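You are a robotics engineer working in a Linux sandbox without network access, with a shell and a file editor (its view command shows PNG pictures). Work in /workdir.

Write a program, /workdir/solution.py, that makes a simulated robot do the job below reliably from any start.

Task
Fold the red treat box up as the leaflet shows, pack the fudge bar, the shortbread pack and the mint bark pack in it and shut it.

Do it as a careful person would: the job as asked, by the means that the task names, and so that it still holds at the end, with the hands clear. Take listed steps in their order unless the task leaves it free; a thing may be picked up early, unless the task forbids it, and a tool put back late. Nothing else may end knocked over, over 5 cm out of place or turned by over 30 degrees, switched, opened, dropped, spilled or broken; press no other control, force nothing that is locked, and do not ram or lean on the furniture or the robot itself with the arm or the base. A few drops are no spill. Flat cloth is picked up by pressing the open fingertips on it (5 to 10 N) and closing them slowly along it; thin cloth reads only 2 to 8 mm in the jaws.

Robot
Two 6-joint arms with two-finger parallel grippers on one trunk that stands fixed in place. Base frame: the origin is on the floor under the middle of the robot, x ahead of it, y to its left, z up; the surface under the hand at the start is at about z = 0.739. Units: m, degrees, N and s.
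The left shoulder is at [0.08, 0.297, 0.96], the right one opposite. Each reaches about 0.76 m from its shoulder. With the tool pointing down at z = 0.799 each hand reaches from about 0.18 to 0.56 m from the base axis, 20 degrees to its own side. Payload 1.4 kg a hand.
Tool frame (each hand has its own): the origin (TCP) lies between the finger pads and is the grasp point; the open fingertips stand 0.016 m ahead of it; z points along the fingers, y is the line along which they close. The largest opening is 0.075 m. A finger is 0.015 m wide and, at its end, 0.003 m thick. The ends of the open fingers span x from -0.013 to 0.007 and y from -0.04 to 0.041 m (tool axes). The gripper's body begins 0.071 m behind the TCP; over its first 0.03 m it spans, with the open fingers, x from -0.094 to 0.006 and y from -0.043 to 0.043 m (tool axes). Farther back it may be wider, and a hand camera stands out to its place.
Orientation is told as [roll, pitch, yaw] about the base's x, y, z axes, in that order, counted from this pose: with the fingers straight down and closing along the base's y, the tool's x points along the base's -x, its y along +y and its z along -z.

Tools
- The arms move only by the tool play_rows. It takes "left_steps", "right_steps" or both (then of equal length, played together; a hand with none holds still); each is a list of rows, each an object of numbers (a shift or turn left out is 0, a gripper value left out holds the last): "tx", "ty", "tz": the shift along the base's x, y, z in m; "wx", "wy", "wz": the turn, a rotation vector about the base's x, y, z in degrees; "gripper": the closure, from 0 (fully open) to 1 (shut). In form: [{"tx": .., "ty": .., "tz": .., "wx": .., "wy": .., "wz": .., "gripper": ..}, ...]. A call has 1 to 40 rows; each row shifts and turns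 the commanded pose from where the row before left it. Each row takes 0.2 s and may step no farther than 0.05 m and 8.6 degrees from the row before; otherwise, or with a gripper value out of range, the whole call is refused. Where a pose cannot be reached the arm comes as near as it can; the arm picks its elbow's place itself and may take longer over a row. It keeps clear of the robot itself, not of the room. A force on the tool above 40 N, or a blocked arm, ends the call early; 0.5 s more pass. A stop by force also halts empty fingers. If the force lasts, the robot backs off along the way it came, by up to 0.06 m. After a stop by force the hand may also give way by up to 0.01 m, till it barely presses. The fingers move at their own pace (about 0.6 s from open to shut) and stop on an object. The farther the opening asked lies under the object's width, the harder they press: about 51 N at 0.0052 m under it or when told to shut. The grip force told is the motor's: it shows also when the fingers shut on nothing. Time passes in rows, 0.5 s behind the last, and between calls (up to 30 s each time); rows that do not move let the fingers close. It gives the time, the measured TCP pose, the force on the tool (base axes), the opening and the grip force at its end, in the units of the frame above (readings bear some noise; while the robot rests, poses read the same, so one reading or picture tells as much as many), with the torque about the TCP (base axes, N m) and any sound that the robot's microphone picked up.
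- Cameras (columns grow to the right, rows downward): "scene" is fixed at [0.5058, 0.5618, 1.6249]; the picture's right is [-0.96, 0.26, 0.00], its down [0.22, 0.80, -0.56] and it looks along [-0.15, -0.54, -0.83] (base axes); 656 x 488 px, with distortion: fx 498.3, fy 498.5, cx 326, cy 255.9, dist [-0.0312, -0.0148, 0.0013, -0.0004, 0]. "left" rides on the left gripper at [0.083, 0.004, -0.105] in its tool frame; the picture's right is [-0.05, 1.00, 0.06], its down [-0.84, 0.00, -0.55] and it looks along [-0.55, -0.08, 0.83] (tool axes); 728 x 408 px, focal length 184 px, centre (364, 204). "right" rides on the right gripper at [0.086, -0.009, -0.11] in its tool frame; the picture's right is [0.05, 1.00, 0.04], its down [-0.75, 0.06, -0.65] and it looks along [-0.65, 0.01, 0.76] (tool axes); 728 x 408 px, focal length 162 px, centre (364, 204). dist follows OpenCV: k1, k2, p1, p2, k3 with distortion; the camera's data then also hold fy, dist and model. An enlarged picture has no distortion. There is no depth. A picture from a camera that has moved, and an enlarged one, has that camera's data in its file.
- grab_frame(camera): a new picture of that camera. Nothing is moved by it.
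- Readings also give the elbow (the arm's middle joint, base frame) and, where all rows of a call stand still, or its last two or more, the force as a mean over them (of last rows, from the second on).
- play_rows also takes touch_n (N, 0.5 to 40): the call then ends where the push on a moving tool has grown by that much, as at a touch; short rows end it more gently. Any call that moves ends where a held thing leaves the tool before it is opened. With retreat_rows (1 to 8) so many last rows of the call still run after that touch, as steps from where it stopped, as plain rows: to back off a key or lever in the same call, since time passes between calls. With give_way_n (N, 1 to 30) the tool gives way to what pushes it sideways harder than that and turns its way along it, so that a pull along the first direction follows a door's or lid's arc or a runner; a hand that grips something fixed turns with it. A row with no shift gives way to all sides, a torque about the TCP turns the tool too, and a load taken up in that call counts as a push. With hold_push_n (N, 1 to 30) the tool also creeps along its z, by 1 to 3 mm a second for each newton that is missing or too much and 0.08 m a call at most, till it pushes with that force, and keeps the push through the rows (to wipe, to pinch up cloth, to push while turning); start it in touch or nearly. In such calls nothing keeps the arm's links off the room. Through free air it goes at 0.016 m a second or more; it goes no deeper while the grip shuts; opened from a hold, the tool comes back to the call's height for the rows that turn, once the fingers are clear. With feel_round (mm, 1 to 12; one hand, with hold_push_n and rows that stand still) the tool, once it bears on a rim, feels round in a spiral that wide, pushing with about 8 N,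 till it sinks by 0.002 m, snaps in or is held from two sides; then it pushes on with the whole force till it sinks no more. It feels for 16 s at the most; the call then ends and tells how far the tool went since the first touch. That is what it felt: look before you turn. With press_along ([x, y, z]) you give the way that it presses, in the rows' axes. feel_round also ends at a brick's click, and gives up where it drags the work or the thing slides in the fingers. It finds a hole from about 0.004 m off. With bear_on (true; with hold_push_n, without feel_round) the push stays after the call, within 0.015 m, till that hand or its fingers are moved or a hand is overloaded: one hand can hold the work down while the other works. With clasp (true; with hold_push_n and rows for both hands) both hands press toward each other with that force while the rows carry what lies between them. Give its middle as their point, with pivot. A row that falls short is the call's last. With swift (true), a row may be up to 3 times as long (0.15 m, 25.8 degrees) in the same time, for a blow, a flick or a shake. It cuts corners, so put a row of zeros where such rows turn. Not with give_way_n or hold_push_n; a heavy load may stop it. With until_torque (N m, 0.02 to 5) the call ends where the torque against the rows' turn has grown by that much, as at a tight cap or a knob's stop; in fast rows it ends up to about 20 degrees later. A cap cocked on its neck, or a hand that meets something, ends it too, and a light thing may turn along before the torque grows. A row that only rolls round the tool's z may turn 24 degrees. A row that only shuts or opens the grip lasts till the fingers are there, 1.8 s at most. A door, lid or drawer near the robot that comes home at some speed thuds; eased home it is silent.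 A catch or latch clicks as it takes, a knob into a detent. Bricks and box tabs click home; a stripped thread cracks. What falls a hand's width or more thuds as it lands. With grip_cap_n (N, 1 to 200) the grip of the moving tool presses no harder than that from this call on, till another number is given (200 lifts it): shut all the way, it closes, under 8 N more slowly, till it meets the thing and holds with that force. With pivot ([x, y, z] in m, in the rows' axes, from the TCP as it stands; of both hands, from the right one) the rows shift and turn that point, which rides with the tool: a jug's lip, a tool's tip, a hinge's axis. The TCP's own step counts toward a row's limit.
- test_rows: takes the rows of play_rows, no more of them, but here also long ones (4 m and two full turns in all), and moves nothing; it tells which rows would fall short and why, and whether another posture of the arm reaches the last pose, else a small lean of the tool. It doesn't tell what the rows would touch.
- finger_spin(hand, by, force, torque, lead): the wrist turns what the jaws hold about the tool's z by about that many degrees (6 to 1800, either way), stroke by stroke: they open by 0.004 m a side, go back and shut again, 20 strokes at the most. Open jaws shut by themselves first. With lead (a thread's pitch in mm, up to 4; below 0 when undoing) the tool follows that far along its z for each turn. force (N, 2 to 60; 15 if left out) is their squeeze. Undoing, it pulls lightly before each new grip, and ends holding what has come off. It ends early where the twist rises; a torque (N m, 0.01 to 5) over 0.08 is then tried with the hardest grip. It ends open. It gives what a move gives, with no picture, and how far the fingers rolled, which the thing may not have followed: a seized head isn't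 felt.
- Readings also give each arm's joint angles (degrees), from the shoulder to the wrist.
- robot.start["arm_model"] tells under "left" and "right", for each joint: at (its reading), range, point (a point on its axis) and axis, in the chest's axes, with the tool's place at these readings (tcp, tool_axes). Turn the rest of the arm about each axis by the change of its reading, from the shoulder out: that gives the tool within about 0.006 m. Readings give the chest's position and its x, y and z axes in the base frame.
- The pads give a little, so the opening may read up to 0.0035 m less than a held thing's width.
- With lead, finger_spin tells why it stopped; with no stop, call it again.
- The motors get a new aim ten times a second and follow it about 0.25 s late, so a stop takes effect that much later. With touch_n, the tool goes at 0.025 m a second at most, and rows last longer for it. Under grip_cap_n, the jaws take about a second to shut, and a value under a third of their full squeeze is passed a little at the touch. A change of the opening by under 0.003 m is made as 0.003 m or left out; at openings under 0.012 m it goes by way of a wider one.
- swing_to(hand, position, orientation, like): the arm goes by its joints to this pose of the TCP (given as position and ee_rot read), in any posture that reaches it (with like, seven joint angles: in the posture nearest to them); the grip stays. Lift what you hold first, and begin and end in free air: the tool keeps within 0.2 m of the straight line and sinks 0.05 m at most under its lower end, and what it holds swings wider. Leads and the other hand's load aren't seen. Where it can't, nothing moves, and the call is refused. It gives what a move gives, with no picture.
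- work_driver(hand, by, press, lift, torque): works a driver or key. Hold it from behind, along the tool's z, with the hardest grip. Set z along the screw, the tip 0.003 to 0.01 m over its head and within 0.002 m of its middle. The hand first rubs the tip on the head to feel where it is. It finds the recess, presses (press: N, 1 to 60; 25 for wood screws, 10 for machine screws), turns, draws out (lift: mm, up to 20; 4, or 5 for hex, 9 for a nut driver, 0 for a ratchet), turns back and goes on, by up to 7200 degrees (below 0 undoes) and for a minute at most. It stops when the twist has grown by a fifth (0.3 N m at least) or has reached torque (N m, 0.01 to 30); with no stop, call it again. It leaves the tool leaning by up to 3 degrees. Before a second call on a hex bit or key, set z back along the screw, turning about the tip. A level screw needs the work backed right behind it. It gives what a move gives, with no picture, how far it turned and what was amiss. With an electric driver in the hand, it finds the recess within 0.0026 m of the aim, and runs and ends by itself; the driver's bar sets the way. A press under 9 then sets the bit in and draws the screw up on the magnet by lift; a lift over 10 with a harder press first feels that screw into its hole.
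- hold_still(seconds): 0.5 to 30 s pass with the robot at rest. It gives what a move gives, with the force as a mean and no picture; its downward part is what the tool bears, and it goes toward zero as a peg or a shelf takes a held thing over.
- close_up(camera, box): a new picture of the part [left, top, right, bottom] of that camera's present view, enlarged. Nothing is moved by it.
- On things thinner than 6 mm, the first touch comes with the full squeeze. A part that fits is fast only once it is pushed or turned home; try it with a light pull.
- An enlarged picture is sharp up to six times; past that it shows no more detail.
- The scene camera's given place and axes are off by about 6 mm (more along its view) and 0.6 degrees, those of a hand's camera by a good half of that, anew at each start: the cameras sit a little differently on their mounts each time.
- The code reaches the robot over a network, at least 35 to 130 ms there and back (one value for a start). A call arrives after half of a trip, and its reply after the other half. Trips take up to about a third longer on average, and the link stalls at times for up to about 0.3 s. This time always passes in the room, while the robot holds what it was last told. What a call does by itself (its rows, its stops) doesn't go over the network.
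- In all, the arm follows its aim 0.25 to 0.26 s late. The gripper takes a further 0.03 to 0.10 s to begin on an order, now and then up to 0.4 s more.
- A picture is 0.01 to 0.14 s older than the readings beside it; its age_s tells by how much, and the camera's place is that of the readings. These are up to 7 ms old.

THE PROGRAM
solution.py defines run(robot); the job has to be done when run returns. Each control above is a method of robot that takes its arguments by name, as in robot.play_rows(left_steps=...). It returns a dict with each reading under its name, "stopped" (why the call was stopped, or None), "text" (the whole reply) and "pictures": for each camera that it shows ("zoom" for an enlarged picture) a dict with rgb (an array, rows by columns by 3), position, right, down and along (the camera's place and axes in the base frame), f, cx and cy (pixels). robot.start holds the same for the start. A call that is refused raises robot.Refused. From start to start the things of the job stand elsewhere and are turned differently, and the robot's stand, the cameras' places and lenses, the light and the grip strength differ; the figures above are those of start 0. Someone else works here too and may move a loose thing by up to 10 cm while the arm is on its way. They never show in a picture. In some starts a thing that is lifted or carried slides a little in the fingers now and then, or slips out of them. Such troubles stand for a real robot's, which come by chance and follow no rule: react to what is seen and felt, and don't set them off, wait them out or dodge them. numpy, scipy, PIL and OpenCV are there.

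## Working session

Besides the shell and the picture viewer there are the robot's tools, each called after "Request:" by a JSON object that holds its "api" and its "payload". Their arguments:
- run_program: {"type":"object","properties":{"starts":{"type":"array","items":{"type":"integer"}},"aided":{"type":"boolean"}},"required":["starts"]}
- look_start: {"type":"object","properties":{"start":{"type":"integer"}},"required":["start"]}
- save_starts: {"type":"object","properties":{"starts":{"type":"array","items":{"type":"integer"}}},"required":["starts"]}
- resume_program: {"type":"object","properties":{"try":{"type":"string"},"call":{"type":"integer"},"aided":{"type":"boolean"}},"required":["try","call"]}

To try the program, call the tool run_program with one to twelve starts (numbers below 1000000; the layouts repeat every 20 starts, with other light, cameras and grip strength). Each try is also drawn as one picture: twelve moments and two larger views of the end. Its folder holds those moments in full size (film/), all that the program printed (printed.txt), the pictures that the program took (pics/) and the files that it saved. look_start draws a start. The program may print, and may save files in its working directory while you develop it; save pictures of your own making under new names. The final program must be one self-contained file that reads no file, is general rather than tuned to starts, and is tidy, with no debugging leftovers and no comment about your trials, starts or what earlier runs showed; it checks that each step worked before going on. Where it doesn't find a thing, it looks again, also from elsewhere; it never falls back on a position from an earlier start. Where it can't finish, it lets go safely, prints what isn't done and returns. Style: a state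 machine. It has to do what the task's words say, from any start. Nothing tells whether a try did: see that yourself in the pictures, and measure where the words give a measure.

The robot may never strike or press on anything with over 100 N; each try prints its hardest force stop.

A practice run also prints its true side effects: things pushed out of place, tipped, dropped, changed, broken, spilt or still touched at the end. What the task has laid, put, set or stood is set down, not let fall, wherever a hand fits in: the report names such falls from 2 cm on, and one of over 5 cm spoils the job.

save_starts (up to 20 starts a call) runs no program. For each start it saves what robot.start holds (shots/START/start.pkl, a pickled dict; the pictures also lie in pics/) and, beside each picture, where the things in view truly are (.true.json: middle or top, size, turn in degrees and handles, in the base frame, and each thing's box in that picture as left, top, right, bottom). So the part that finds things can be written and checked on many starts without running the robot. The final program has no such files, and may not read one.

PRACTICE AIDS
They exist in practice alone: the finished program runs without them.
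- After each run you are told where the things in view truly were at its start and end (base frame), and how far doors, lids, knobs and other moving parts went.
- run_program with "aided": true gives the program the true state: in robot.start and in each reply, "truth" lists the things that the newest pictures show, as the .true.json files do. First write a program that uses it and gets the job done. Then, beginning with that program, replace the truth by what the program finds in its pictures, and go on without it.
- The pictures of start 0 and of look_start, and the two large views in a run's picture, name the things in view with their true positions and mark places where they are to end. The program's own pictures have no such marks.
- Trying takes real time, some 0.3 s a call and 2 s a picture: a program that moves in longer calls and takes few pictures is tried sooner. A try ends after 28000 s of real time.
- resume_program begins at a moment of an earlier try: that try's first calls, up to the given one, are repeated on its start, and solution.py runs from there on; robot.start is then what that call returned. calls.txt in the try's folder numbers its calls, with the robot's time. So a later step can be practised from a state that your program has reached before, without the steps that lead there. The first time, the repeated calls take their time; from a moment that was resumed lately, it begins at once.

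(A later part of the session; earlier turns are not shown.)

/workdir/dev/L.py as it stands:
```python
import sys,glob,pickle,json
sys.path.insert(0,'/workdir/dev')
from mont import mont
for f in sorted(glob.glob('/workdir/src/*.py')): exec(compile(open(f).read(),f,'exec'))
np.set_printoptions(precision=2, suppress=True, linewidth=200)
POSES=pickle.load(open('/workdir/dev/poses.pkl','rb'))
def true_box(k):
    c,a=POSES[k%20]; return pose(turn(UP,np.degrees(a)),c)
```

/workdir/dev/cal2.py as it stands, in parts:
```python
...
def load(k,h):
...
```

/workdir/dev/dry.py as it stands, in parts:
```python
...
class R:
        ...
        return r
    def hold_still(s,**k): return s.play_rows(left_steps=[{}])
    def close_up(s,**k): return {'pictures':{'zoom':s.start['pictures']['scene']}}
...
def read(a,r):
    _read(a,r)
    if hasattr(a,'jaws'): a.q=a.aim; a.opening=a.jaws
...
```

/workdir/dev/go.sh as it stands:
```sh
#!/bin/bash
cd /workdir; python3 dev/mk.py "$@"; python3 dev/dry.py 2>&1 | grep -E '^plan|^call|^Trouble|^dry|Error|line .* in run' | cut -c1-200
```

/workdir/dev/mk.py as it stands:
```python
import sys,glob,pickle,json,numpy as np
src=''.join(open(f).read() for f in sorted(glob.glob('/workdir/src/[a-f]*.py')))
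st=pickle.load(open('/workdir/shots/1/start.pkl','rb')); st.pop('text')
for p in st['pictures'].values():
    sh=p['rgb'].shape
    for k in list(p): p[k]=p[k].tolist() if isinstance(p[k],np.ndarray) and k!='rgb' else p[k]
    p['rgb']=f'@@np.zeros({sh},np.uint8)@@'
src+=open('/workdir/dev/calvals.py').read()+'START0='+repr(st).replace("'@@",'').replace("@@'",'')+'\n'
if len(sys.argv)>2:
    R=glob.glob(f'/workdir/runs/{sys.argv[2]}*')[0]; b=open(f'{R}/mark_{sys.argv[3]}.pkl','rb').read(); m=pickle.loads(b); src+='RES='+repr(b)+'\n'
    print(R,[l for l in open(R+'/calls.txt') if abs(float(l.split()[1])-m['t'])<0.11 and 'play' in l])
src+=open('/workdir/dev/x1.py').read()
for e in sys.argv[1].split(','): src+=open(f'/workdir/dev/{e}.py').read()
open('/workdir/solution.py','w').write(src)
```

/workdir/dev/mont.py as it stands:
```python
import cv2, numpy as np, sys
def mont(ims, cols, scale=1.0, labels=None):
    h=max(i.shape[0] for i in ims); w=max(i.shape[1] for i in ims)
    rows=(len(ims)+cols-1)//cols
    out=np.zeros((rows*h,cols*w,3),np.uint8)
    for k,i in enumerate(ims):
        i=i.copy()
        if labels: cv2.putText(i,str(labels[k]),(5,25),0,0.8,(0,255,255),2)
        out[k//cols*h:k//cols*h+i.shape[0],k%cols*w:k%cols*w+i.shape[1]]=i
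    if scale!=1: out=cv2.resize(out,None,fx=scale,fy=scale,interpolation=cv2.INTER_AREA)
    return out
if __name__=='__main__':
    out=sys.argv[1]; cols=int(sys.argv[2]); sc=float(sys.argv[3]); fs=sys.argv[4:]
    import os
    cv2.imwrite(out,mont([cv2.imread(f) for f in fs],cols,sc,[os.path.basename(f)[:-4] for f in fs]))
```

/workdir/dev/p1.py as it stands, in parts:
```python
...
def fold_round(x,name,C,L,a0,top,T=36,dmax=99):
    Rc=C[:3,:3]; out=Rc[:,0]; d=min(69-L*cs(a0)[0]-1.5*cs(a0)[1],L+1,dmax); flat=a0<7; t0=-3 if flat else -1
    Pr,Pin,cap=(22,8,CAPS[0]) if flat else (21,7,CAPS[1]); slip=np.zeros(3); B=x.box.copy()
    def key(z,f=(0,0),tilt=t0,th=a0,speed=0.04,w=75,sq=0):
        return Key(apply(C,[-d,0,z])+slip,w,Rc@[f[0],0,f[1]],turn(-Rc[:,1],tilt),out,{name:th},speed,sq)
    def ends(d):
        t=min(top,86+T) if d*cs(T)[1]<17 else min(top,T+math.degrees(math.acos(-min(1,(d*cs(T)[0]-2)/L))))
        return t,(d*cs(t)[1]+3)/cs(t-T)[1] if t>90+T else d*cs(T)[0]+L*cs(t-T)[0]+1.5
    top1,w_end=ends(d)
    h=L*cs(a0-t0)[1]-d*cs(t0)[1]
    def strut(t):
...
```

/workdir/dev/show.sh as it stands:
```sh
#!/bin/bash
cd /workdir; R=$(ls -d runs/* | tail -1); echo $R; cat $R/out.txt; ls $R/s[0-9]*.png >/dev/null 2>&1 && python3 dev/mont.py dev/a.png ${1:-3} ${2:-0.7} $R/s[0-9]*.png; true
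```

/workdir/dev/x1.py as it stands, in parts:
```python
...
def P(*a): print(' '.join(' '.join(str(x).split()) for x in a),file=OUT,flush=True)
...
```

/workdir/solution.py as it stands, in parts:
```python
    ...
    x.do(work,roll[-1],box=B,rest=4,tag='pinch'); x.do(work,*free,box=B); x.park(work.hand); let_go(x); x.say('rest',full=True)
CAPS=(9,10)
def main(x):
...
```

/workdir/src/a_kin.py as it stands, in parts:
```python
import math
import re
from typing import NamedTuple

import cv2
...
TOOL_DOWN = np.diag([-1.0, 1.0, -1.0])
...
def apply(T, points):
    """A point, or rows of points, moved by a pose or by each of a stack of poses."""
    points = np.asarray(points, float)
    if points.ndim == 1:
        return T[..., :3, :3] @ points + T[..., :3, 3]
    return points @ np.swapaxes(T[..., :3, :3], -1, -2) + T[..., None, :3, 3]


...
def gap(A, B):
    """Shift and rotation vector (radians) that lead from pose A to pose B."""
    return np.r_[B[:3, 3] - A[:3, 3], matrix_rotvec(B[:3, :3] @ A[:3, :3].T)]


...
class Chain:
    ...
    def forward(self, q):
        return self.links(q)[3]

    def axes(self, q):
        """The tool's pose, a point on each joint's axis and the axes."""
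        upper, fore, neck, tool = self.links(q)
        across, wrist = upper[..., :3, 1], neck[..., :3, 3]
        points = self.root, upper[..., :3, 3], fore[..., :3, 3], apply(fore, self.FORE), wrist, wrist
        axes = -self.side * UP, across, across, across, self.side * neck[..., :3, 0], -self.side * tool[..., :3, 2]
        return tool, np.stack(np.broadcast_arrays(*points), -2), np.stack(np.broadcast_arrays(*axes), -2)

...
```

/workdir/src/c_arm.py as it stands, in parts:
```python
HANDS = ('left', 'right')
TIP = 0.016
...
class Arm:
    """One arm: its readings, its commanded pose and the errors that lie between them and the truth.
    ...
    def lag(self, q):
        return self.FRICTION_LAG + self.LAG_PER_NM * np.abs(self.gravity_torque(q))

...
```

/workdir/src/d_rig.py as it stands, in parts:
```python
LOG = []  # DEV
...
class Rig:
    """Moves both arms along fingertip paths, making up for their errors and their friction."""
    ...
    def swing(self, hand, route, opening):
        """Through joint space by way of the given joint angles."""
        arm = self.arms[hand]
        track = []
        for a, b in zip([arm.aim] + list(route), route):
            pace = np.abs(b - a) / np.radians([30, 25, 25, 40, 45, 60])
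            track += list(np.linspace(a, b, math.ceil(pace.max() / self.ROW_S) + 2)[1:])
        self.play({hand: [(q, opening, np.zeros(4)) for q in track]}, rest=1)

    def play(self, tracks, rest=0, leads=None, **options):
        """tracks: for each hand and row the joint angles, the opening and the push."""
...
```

```bash
cd /workdir
cat > dev/t.py <<'E'
from L import *
LG=pickle.load(open(glob.glob('/workdir/runs/047*')[0]+'/log.pkl','rb'))
st=pickle.load(open('/workdir/shots/1/start.pkl','rb')); A={h:Arm(h,st) for h in HANDS}
np.set_printoptions(precision=1)
n=0
for i,e in enumerate(LG):
    if e[1]!='end': continue
    n+=1
    a=A[e[0]]; _,_,aim,sent,push=LG[i-1]; q=e[2]
    tool,pts,ax=a.chain.axes(q); c=apply(tool,[0,0,TIP])+tool[:3,1]*push[3]; J=np.cross(ax,c-pts)
    tau=(sent-q)*a.STIFFNESS; w=1/(a.lag(q)*a.STIFFNESS)
    F=np.linalg.lstsq(J*w[:,None],tau*w,rcond=None)[0]
    if n<11 or 47<n<56 or n>77: print(n,'S' if e[4] else ' ','push',push[:3].round(),'F',F.round(),'res',(tau-J@push[:3])*w,'aim-q',np.degrees(aim-q), 'tip',(gap(a.chain.forward(aim),tool)[:3]*1000).round())
E
cd dev; python3 t.py | sed 's/  */ /g; s/\. / /g; s/\.]/]/g'
```

```text
1 push [0 0 0] F [ 2 -0 -2] res [ 0.3 1.2 -2.1 0.6 2.2 3.3] aim-q [-0.2 0.2 -0.9 1 0.8 1.4] tip [-2 4 -2]
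2 push [0 0 0] F [-2 -1 5] res [-0.6 1.6 -3.8 5.3 0.1 0.4] aim-q [-0 0.7 -2.2 2.5 0.6 0.6] tip [-1 2 -3]
3 S push [0 0 0] F [-1 -1 1] res [-0.1 1.4 -2.5 3.8 1.8 1.7] aim-q [-0 -0.3 1 -0.9 0.6 0.5] tip [1 2 2]
4 S push [0 0 0] F [ 1 -1 1] res [-0.2 -0.9 -0.6 1 2 1.9] aim-q [-0.1 -0.1 -1.1 1.1 0.2 0.2] tip [-3 1 -5]
5 push [ 0 0 -22] F [ -0 -0 -20] res [-0.1 0.4 -1.8 1.7 -0.2 0.6] aim-q [-0 0.4 -1.4 1 -0.2 0.4] tip [-4 -1 -3]
6 push [ 0 0 -22] F [ -1 -0 -19] res [ 0.1 -0.8 -0.8 2.2 -0.2 1.1] aim-q [ 0 0.3 -1.4 2.1 -0.3 0.5] tip [ 1 -1 -3]
7 push [ -8 0 -22] F [ -9 -1 -18] res [-0.8 0.2 -2.1 2.6 -0.2 0.8] aim-q [-0.3 0.2 -1.6 1.5 -0.3 0.5] tip [-4 1 -5]
8 push [ -8 0 -22] F [ -4 1 -27] res [ 1.2 -2.1 -5.8 8.8 2.7 4 ] aim-q [ 0.3 -1.9 -4.5 8.4 1.5 2.4] tip [-13 1 -13]
9 push [0 0 0] F [-3 -1 6] res [ 0.2 -1.1 -2.1 4.3 0.6 1.1] aim-q [ 0.1 -0.1 -0.9 2.2 0.4 0.7] tip [ 3 1 -4]
10 push [0 0 0] F [-3 -1 4] res [-0.5 1.5 -2.9 4.2 -0.1 -0.3] aim-q [ 0.1 0.6 -1.5 2 0.4 0.4] tip [ 0 0 -1]
48 push [0 0 0] F [-2 1 7] res [-0.2 -2 -0.5 1.6 0.2 1.1] aim-q [-0 -1 0.4 0.4 0.1 0.7] tip [ 2 1 -4]
49 push [0 0 0] F [ 1 0 -1] res [ 0.3 -2.4 2.1 -2.7 0.7 1.4] aim-q [-0.2 -1.3 0.8 -1.1 -0.2 0.2] tip [-2 -0 -2]
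50 push [0 0 0] F [ 4 -1 -6] res [ 1.2 0.2 2.1 -6.2 1.2 2 ] aim-q [ 0.1 -0.7 0.7 -3.1 0.1 0.6] tip [-9 -4 -1]
51 S push [0 0 0] F [0 0 0] res [ 0.4 -1.6 2 -3.1 -0.3 1.9] aim-q [-0.3 -0.6 -0 1.8 -0.2 -0.1] tip [ 4 3 -3]
52 S push [0 0 0] F [-1 1 4] res [-0.6 -2.3 0.1 0.3 -0.9 -0 ] aim-q [ 0.1 -0.7 0 -0.3 -0 -0 ] tip [-3 -2 -3]
53 push [ 0 0 -22] F [ 2 -0 -25] res [-0.6 -0.4 0.6 -2.2 0.3 0.5] aim-q [-0.2 -0.5 0.2 -1.7 0.3 0 ] tip [-8 -1 -2]
54 push [ 0 0 -22] F [ 2 -1 -27] res [-1.3 -0.3 0.8 -1.9 -0.3 -0.4] aim-q [-0.1 -1.3 0.9 -2.2 -0.3 -0 ] tip [-6 -3 -2]
55 push [ 8 -0 -22] F [ 10 -1 -26] res [-0.4 -1.2 2.3 -3 -0.6 0.5] aim-q [-0.1 -1.1 1.3 -2.1 -0.5 -0 ] tip [-2 -2 -1]
78 S push [0 0 0] F [ 2 1 -3] res [ 1.3 -2.4 3 -2.6 0.8 1.5] aim-q [ 0 -1.4 -0 1.7 -0.2 -0.1] tip [ 2 -1 -7]
79 S push [0 0 0] F [-2 -1 7] res [ 0.9 -3.3 1 0.7 -0.6 0.1] aim-q [ 0.3 -0.8 0.6 -0.1 0.2 0.1] tip [ 2 -1 -2]
80 push [ 0 0 -21] F [ 1 1 -23] res [ 0.6 -1 1.4 -2.2 -0.3 -0.1] aim-q [ 0.2 -1 0.7 -1.6 -0.3 0.1] tip [-5 -2 -3]
81 push [ 0 0 -21] F [ 2 1 -25] res [ 0.8 -0.7 1.7 -2.3 -0.4 -0.4] aim-q [ 0.4 -1.7 1.5 -2.4 -0.4 0.2] tip [-5 -3 -4]
82 push [ 7 0 -21] F [ 9 2 -27] res [ 1.1 -1.1 2.7 -3.4 -0.1 -0.2] aim-q [ 0.4 -1 1.6 -2.3 -0.3 -0 ] tip [-0 -3 -1]
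83 push [ 7 0 -21] F [ 6 1 -22] res [-0.7 -1.7 3.3 -3.6 -1.2 -3.9] aim-q [-0.2 -3.2 2.4 -4.6 -1.6 -2.1] tip [-12 -4 -4]
84 push [ 6 0 -21] F [ 3 1 -28] res [-1.7 -2.2 7 -7.2 0.6 -4.1] aim-q [-0.2 -2.6 3.6 -5.9 -0.8 -1.6] tip [-7 -2 5]
85 push [ 6 0 -21] F [ 4 2 -29] res [-0.3 -1 4.7 -7.2 -0.6 -2.7] aim-q [-0.3 -2.3 3.4 -6 -0.8 -1.6] tip [-7 -1 6]
86 push [0 0 0] F [-2 -2 7] res [ 0.2 -3 0.7 1.8 0.5 0.4] aim-q [ 0.1 -1.9 1.2 0.5 0.3 0.3] tip [ 6 1 -5]
87 push [0 0 0] F [-3 2 8] res [-2.4 -1.2 -2.1 3.2 -2.4 -2.8] aim-q [-0.5 -0.2 -1 1.6 -0.9 -1.1] tip [ 2 0 -5]
```

```bash
cd /workdir && cat > dev/e12.py <<'E'
def probe(x,h,tag):
    a=x.arms[h]; q0=a.aim.copy(); r=[]
    for sg in (1,-1):
        x.rig.play({h:[(q0-sg*np.radians(d),a.jaws,np.zeros(4)) for d in (1.5,3,4,3.5,3,2.5,2,1.5,1,0.5,0)]},rest=1); r.append(np.degrees(a.aim-a.q))
    P(tag,h,'bias',(r[0]+r[1])/2,'under',(r[0]-r[1])/2)
def main(x):
    for h in HANDS:
        probe(x,h,'before'); a=x.arms[h]; T=a.commanded
        r=x.robot.swing_to(hand=h,position=T[:3,3].tolist(),orientation=Rotation.from_matrix(T[:3,:3]@TOOL_DOWN).as_euler('xyz',degrees=True).tolist())
        if h=='left': P([l for l in r['text'].split('\n') if not l.startswith(('left_','right_','chest'))]); P([l for l in x.rig.reply['text'].split('\n') if not l.startswith(('left_','right_','chest'))]); P(x.robot.test_rows(left_steps=[{'tx':0.01}])['text'][:400])
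        probe(x,h,'after')
E
python3 dev/mk.py p1,p2,e12 043 sides
```

```text
/workdir/runs/043_start1 ['131 279.6 s play_rows\n']
```

Request:
{"api": "resume_program", "payload": {"try": "043_start1", "call": 131, "aided": true}}

```text
start 1: the program ran to its end; ended at 307 s after 12 calls; force stops 0; side effects: none; picture: runs/048_start1/film.png
truly, at the start (base frame, m): red treat box middle [0.365, 0.037, 0.74], turned -179.0 degrees; fudge bar middle [0.206, 0.441, 0.749], turned -117.0 degrees; red treat box inside top [0.365, 0.035, 0.742], turned -179.0 degrees; shortbread pack middle [0.525, 0.138, 0.748], turned -92.0 degrees; mint bark pack middle [0.586, -0.322, 0.748], turned 9.0 degrees; red treat box wall top middle [0.363, 0.181, 0.74], turned to -0.0 degrees (shut 90.0, open 0.0); red treat box front wall middle [0.363, 0.153, 0.74], turned to -0.0 degrees (shut 90.0, open 0.0); red treat box inner wall middle [0.362, 0.208, 0.74], turned to 0.0 degrees (shut 90.0, open 0.0); red treat box right front ear middle [0.252, 0.153, 0.74], turned to -0.0 degrees (shut 90.0, open 0.0); red treat box left front ear middle [0.474, 0.156, 0.74], turned to -0.0 degrees (shut 90.0, open 0.0); red treat box right back ear middle [0.255, -0.081, 0.74], turned to 0.0 degrees (shut 90.0, open 0.0); red treat box right side middle [0.253, 0.035, 0.74], turned to 0.0 degrees (shut 90.0, open 0.0); red treat box back wall middle [0.366, -0.08, 0.74], turned to -0.0 degrees (shut 90.0, open 0.0); red treat box left side middle [0.476, 0.038, 0.74], turned to 0.0 degrees (shut 90.0, open 0.0); red treat box right lid wing middle [0.267, -0.195, 0.74], turned to 0.0 degrees (shut 90.0, open 0.0); red treat box lid middle [0.368, -0.191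, 0.74], turned to 0.0 degrees (shut 90.0, open 0.0)
truly, at the end (base frame, m): red treat box middle [0.426, 0.004, 0.74], turned 179.0 degrees; fudge bar middle [0.206, 0.441, 0.749], turned -117.0 degrees; red treat box inside top [0.426, 0.002, 0.742], turned 179.0 degrees; shortbread pack middle [0.545, 0.138, 0.748], turned -97.0 degrees; mint bark pack middle [0.586, -0.322, 0.748], turned 9.0 degrees; red treat box lid flap middle [0.42, -0.33, 0.74], turned to 0.0 degrees (shut 90.0, open 0.0); red treat box right lid wing middle [0.32, -0.225, 0.74], turned to 0.0 degrees (shut 90.0, open 0.0); red treat box lid middle [0.422, -0.224, 0.74], turned to 0.0 degrees (shut 90.0, open 0.0); red treat box left lid wing middle [0.523, -0.229, 0.74], turned to 0.0 degrees (shut 90.0, open 0.0); spray bottle middle [0.709, -0.453, 0.874], turned -158.0 degrees; red treat box right back ear middle [0.334, -0.11, 0.764], turned to 0.9 degrees (shut 90.0, open 0.0); red treat box back wall middle [0.424, -0.113, 0.74], turned to -0.0 degrees (shut 90.0, open 0.0); red treat box inner wall middle [0.429, 0.175, 0.74], turned to -0.0 degrees (shut 90.0, open 0.0); red treat box right front ear middle [0.338, 0.123, 0.764], turned to 0.9 degrees (shut 90.0, open 0.0); red treat box left back ear middle [0.519, -0.113, 0.764], turned to -15.6 degrees (shut 90.0, open 0.0); red treat box wall top middle [0.429, 0.148, 0.74], turned to -0.0 degrees (shut 90.0, open 0.0)
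truly, parts that move: red treat box wall top turns from 90 (shut) to 0 (open) degrees: -0 at the start, -0 to -0 on the way, -0 at the end; red treat box front wall turns from 90 (shut) to 0 (open) degrees: -0 at the start, -0 to -0 on the way, -0 at the end; red treat box inner wall turns from 90 (shut) to 0 (open) degrees: 0 at the start, 0 to 0 on the way, -0 at the end; red treat box right front ear turns from 90 (shut) to 0 (open) degrees: -0 at the start, -0 to 0.9 on the way, 0.9 at the end; red treat box left front ear turns from 90 (shut) to 0 (open) degrees: -0 at the start, -0 to -0 on the way, -0 at the end; red treat box right back ear turns from 90 (shut) to 0 (open) degrees: 0 at the start, 0 to 0.9 on the way, 0.9 at the end; red treat box right side turns from 90 (shut) to 0 (open) degrees: 0 at the start, 0 to 0 on the way, 0 at the end; red treat box back wall turns from 90 (shut) to 0 (open) degrees: -0 at the start, -0 to -0 on the way, -0 at the end
```

```bash
cd /workdir && dev/show.sh 3 0.7
```

```text
runs/048_start1
before left bias [-1.3 -0.4 -1.1 2.2 -1.5 -0.7] under [0.2 0.1 0. 0. 0.2 0.2]
['time: 287.9']
['time: 287.0', "left joints allow a turn about the tool's z of: [70.0, -170.0]"]
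every row is in reach
after left bias [-0. -0. -0.2 -0.1 -0.1 -0. ] under [ 0.1 0.1 -0. 0.1 -0.1 0.1]
before right bias [-0.2 -0.9 0.6 -0.9 0.2 0.6] under [-0. 0.1 -0.1 0.2 -0. 0. ]
after right bias [ 0. -0.1 -0.2 0. -0. 0.2] under [-0.1 0.3 -0.2 0.3 -0.1 0. ]
```

```bash
cd /workdir
python3 - <<'E'
s=open('src/d_rig.py').read()
s=s.replace("""        self.play({hand: [(q, opening, np.zeros(4)) for q in track]}, rest=1)
""","""        self.play({hand: [(q, opening, np.zeros(4)) for q in track]})
        # Rows are relative, so an absolute order at the end keeps the commanded pose known.
        attitude = Rotation.from_matrix(arm.commanded[:3, :3] @ TOOL_DOWN).as_euler('xyz', degrees=True)
        with suppress(self.robot.Refused):
            arm.read(self.robot.swing_to(hand=hand, position=arm.commanded[:3, 3].tolist(), orientation=attitude.tolist()))
""")
open('src/d_rig.py','w').write(s)
s=open('src/a_kin.py').read().replace("import re\n","import re\nfrom contextlib import suppress\n"); open('src/a_kin.py','w').write(s)
s=open('dev/dry.py').read().replace("    def hold_still(s,**k)","    Refused=KeyError\n    def swing_to(s,**k): return s.hold_still()\n    def hold_still(s,**k)"); open('dev/dry.py','w').write(s)
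s=open('dev/p1.py').read()
s=s.replace("(22,8,CAPS[0]) if flat else (21,7,CAPS[1])","(22,6,CAPS[0]) if flat else (22,6,CAPS[1])")
open('dev/p1.py','w').write(s)
E
sed -i 's/CAPS=(9,10)/CAPS=(12,9)/' dev/e12.py; dev/go.sh p1,p2,e12 043 sides
```

```text
/workdir/runs/043_start1 ['131 279.6 s play_rows\n']
  File "/workdir/solution.py", line 792, in run
AttributeError: 'R' object has no attribute 'test_rows'
```

Request:
{"api": "resume_program", "payload": {"try": "043_start1", "call": 131, "aided": true}}

```text
start 1: the program ran to its end; ended at 307 s after 12 calls; force stops 0; side effects: none; picture: runs/049_start1/film.png
truly, at the start (base frame, m): red treat box middle [0.365, 0.037, 0.74], turned -179.0 degrees; fudge bar middle [0.206, 0.441, 0.749], turned -117.0 degrees; red treat box inside top [0.365, 0.035, 0.742], turned -179.0 degrees; shortbread pack middle [0.525, 0.138, 0.748], turned -92.0 degrees; mint bark pack middle [0.586, -0.322, 0.748], turned 9.0 degrees; red treat box wall top middle [0.363, 0.181, 0.74], turned to -0.0 degrees (shut 90.0, open 0.0); red treat box front wall middle [0.363, 0.153, 0.74], turned to -0.0 degrees (shut 90.0, open 0.0); red treat box inner wall middle [0.362, 0.208, 0.74], turned to 0.0 degrees (shut 90.0, open 0.0); red treat box right front ear middle [0.252, 0.153, 0.74], turned to -0.0 degrees (shut 90.0, open 0.0); red treat box left front ear middle [0.474, 0.156, 0.74], turned to -0.0 degrees (shut 90.0, open 0.0); red treat box right back ear middle [0.255, -0.081, 0.74], turned to 0.0 degrees (shut 90.0, open 0.0); red treat box right side middle [0.253, 0.035, 0.74], turned to 0.0 degrees (shut 90.0, open 0.0); red treat box back wall middle [0.366, -0.08, 0.74], turned to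 -0.0 degrees (shut 90.0, open 0.0); red treat box left side middle [0.476, 0.038, 0.74], turned to 0.0 degrees (shut 90.0, open 0.0); red treat box right lid wing middle [0.267, -0.195, 0.74], turned to 0.0 degrees (shut 90.0, open 0.0); red treat box lid middle [0.368, -0.191, 0.74], turned to 0.0 degrees (shut 90.0, open 0.0)
truly, at the end (base frame, m): red treat box middle [0.426, 0.004, 0.74], turned 179.0 degrees; fudge bar middle [0.206, 0.441, 0.749], turned -117.0 degrees; red treat box inside top [0.426, 0.002, 0.742], turned 179.0 degrees; shortbread pack middle [0.545, 0.138, 0.748], turned -97.0 degrees; mint bark pack middle [0.586, -0.322, 0.748], turned 9.0 degrees; red treat box lid flap middle [0.42, -0.33, 0.74], turned to 0.0 degrees (shut 90.0, open 0.0); red treat box right lid wing middle [0.32, -0.225, 0.74], turned to 0.0 degrees (shut 90.0, open 0.0); red treat box lid middle [0.422, -0.224, 0.74], turned to 0.0 degrees (shut 90.0, open 0.0); red treat box left lid wing middle [0.523, -0.229, 0.74], turned to 0.0 degrees (shut 90.0, open 0.0); spray bottle middle [0.709, -0.453, 0.874], turned -158.0 degrees; red treat box right back ear middle [0.334, -0.11, 0.764], turned to 0.9 degrees (shut 90.0, open 0.0); red treat box back wall middle [0.424, -0.113, 0.74], turned to -0.0 degrees (shut 90.0, open 0.0); red treat box inner wall middle [0.429, 0.175, 0.74], turned to -0.0 degrees (shut 90.0, open 0.0); red treat box right front ear middle [0.338, 0.123, 0.764], turned to 0.9 degrees (shut 90.0, open 0.0); red treat box left back ear middle [0.519, -0.113, 0.764], turned to -15.6 degrees (shut 90.0, open 0.0); red treat box wall top middle [0.429, 0.148, 0.74], turned to -0.0 degrees (shut 90.0, open 0.0)
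truly, parts that move: red treat box wall top turns from 90 (shut) to 0 (open) degrees: -0 at the start, -0 to -0 on the way, -0 at the end; red treat box front wall turns from 90 (shut) to 0 (open) degrees: -0 at the start, -0 to -0 on the way, -0 at the end; red treat box inner wall turns from 90 (shut) to 0 (open) degrees: 0 at the start, 0 to 0 on the way, -0 at the end; red treat box right front ear turns from 90 (shut) to 0 (open) degrees: -0 at the start, -0 to 0.9 on the way, 0.9 at the end; red treat box left front ear turns from 90 (shut) to 0 (open) degrees: -0 at the start, -0 to -0 on the way, -0 at the end; red treat box right back ear turns from 90 (shut) to 0 (open) degrees: 0 at the start, 0 to 0.9 on the way, 0.9 at the end; red treat box right side turns from 90 (shut) to 0 (open) degrees: 0 at the start, 0 to 0 on the way, 0 at the end; red treat box back wall turns from 90 (shut) to 0 (open) degrees: -0 at the start, -0 to -0 on the way, -0 at the end
```

```bash
cd /workdir && dev/show.sh 3 0.7
```

```text
runs/049_start1
before left bias [-1.4 -0.3 -1.2 2.3 -1.6 -0.9] under [ 0.3 0.1 0. -0.1 0.2 0.3]
['time: 287.9']
['time: 287.0', "left joints allow a turn about the tool's z of: [70.0, -170.0]"]
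every row is in reach
after left bias [-0. 0. -0.3 0. 0. -0.1] under [ 0.1 0.1 -0. 0.1 0. -0. ]
before right bias [-0.2 -0.9 0.7 -1. 0.2 0.5] under [-0. 0.2 -0.2 0.2 -0. 0.1]
after right bias [ 0.1 -0.1 -0.1 0. 0. 0. ] under [-0.1 0.4 -0.4 0.4 -0.1 -0. ]
```

```bash
cd /workdir && ls dev src runs | head -150 && wc -l src/*.py dev/*.py
```

```text
dev:
L.py
a.png
b.png
body.pkl
cal1.pkl
cal1.py
cal11.pkl
cal12.pkl
cal18.pkl
cal2.py
cal3.py
cal4.py
calvals.py
colfit.py
dry.py
e1.py
e10.py
e11.py
e12.py
e13.py
e2.py
e3.py
e4.py
e5.py
e6.py
e7.py
e8.py
e9.py
fr.py
fr2.py
geo.py
go.sh
m0.png
m1.png
mk.py
mont.py
old_arm.py
old_kin.py
outline.py
p1.py
p2.py
plot.py
poses.pkl
rect.py
show.sh
t.py
x0.py
x1.py

runs:
002_start5
003_start3
004_start8
005_start1
006_start1
006_start11
006_start12
006_start18
007_start1
008_start1
009_start1
010_start1
011_start1
012_start1
013_start1
014_start1
015_start1
016_start1
017_start1
018_start1
019_start1
020_start1
021_start1
021_start16
022_start1
023_start1
024_start1
025_start1
026_start1
027_start1
028_start1
029_start1
030_start1
031_start1
032_start1
033_start1
034_start1
035_start1
036_start1
037_start1
038_start1
039_start1
040_start1
041_start1
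042_start1
043_start1
044_start1
045_start1
046_start1
047_start1
048_start1
049_start1

src:
a_kin.py
b_box.py
c_arm.py
d_rig.py
e_plan.py
  131 src/a_kin.py
  112 src/b_box.py
  117 src/c_arm.py
  119 src/d_rig.py
  224 src/e_plan.py
    8 dev/L.py
   54 dev/cal1.py
   42 dev/cal2.py
   25 dev/cal3.py
   25 dev/cal4.py
    2 dev/calvals.py
   51 dev/colfit.py
   34 dev/dry.py
   20 dev/e1.py
    8 dev/e10.py
   24 dev/e11.py
   11 dev/e12.py
    3 dev/e13.py
   26 dev/e2.py
   18 dev/e3.py
   20 dev/e4.py
   20 dev/e5.py
   23 dev/e6.py
   23 dev/e7.py
   27 dev/e8.py
   21 dev/e9.py
   19 dev/fr.py
   20 dev/fr2.py
   33 dev/geo.py
   14 dev/mk.py
   15 dev/mont.py
   70 dev/old_arm.py
  102 dev/old_kin.py
   24 dev/outline.py
   68 dev/p1.py
   42 dev/p2.py
   14 dev/plot.py
   25 dev/rect.py
   13 dev/t.py
   47 dev/x0.py
   90 dev/x1.py
 1784 total
```

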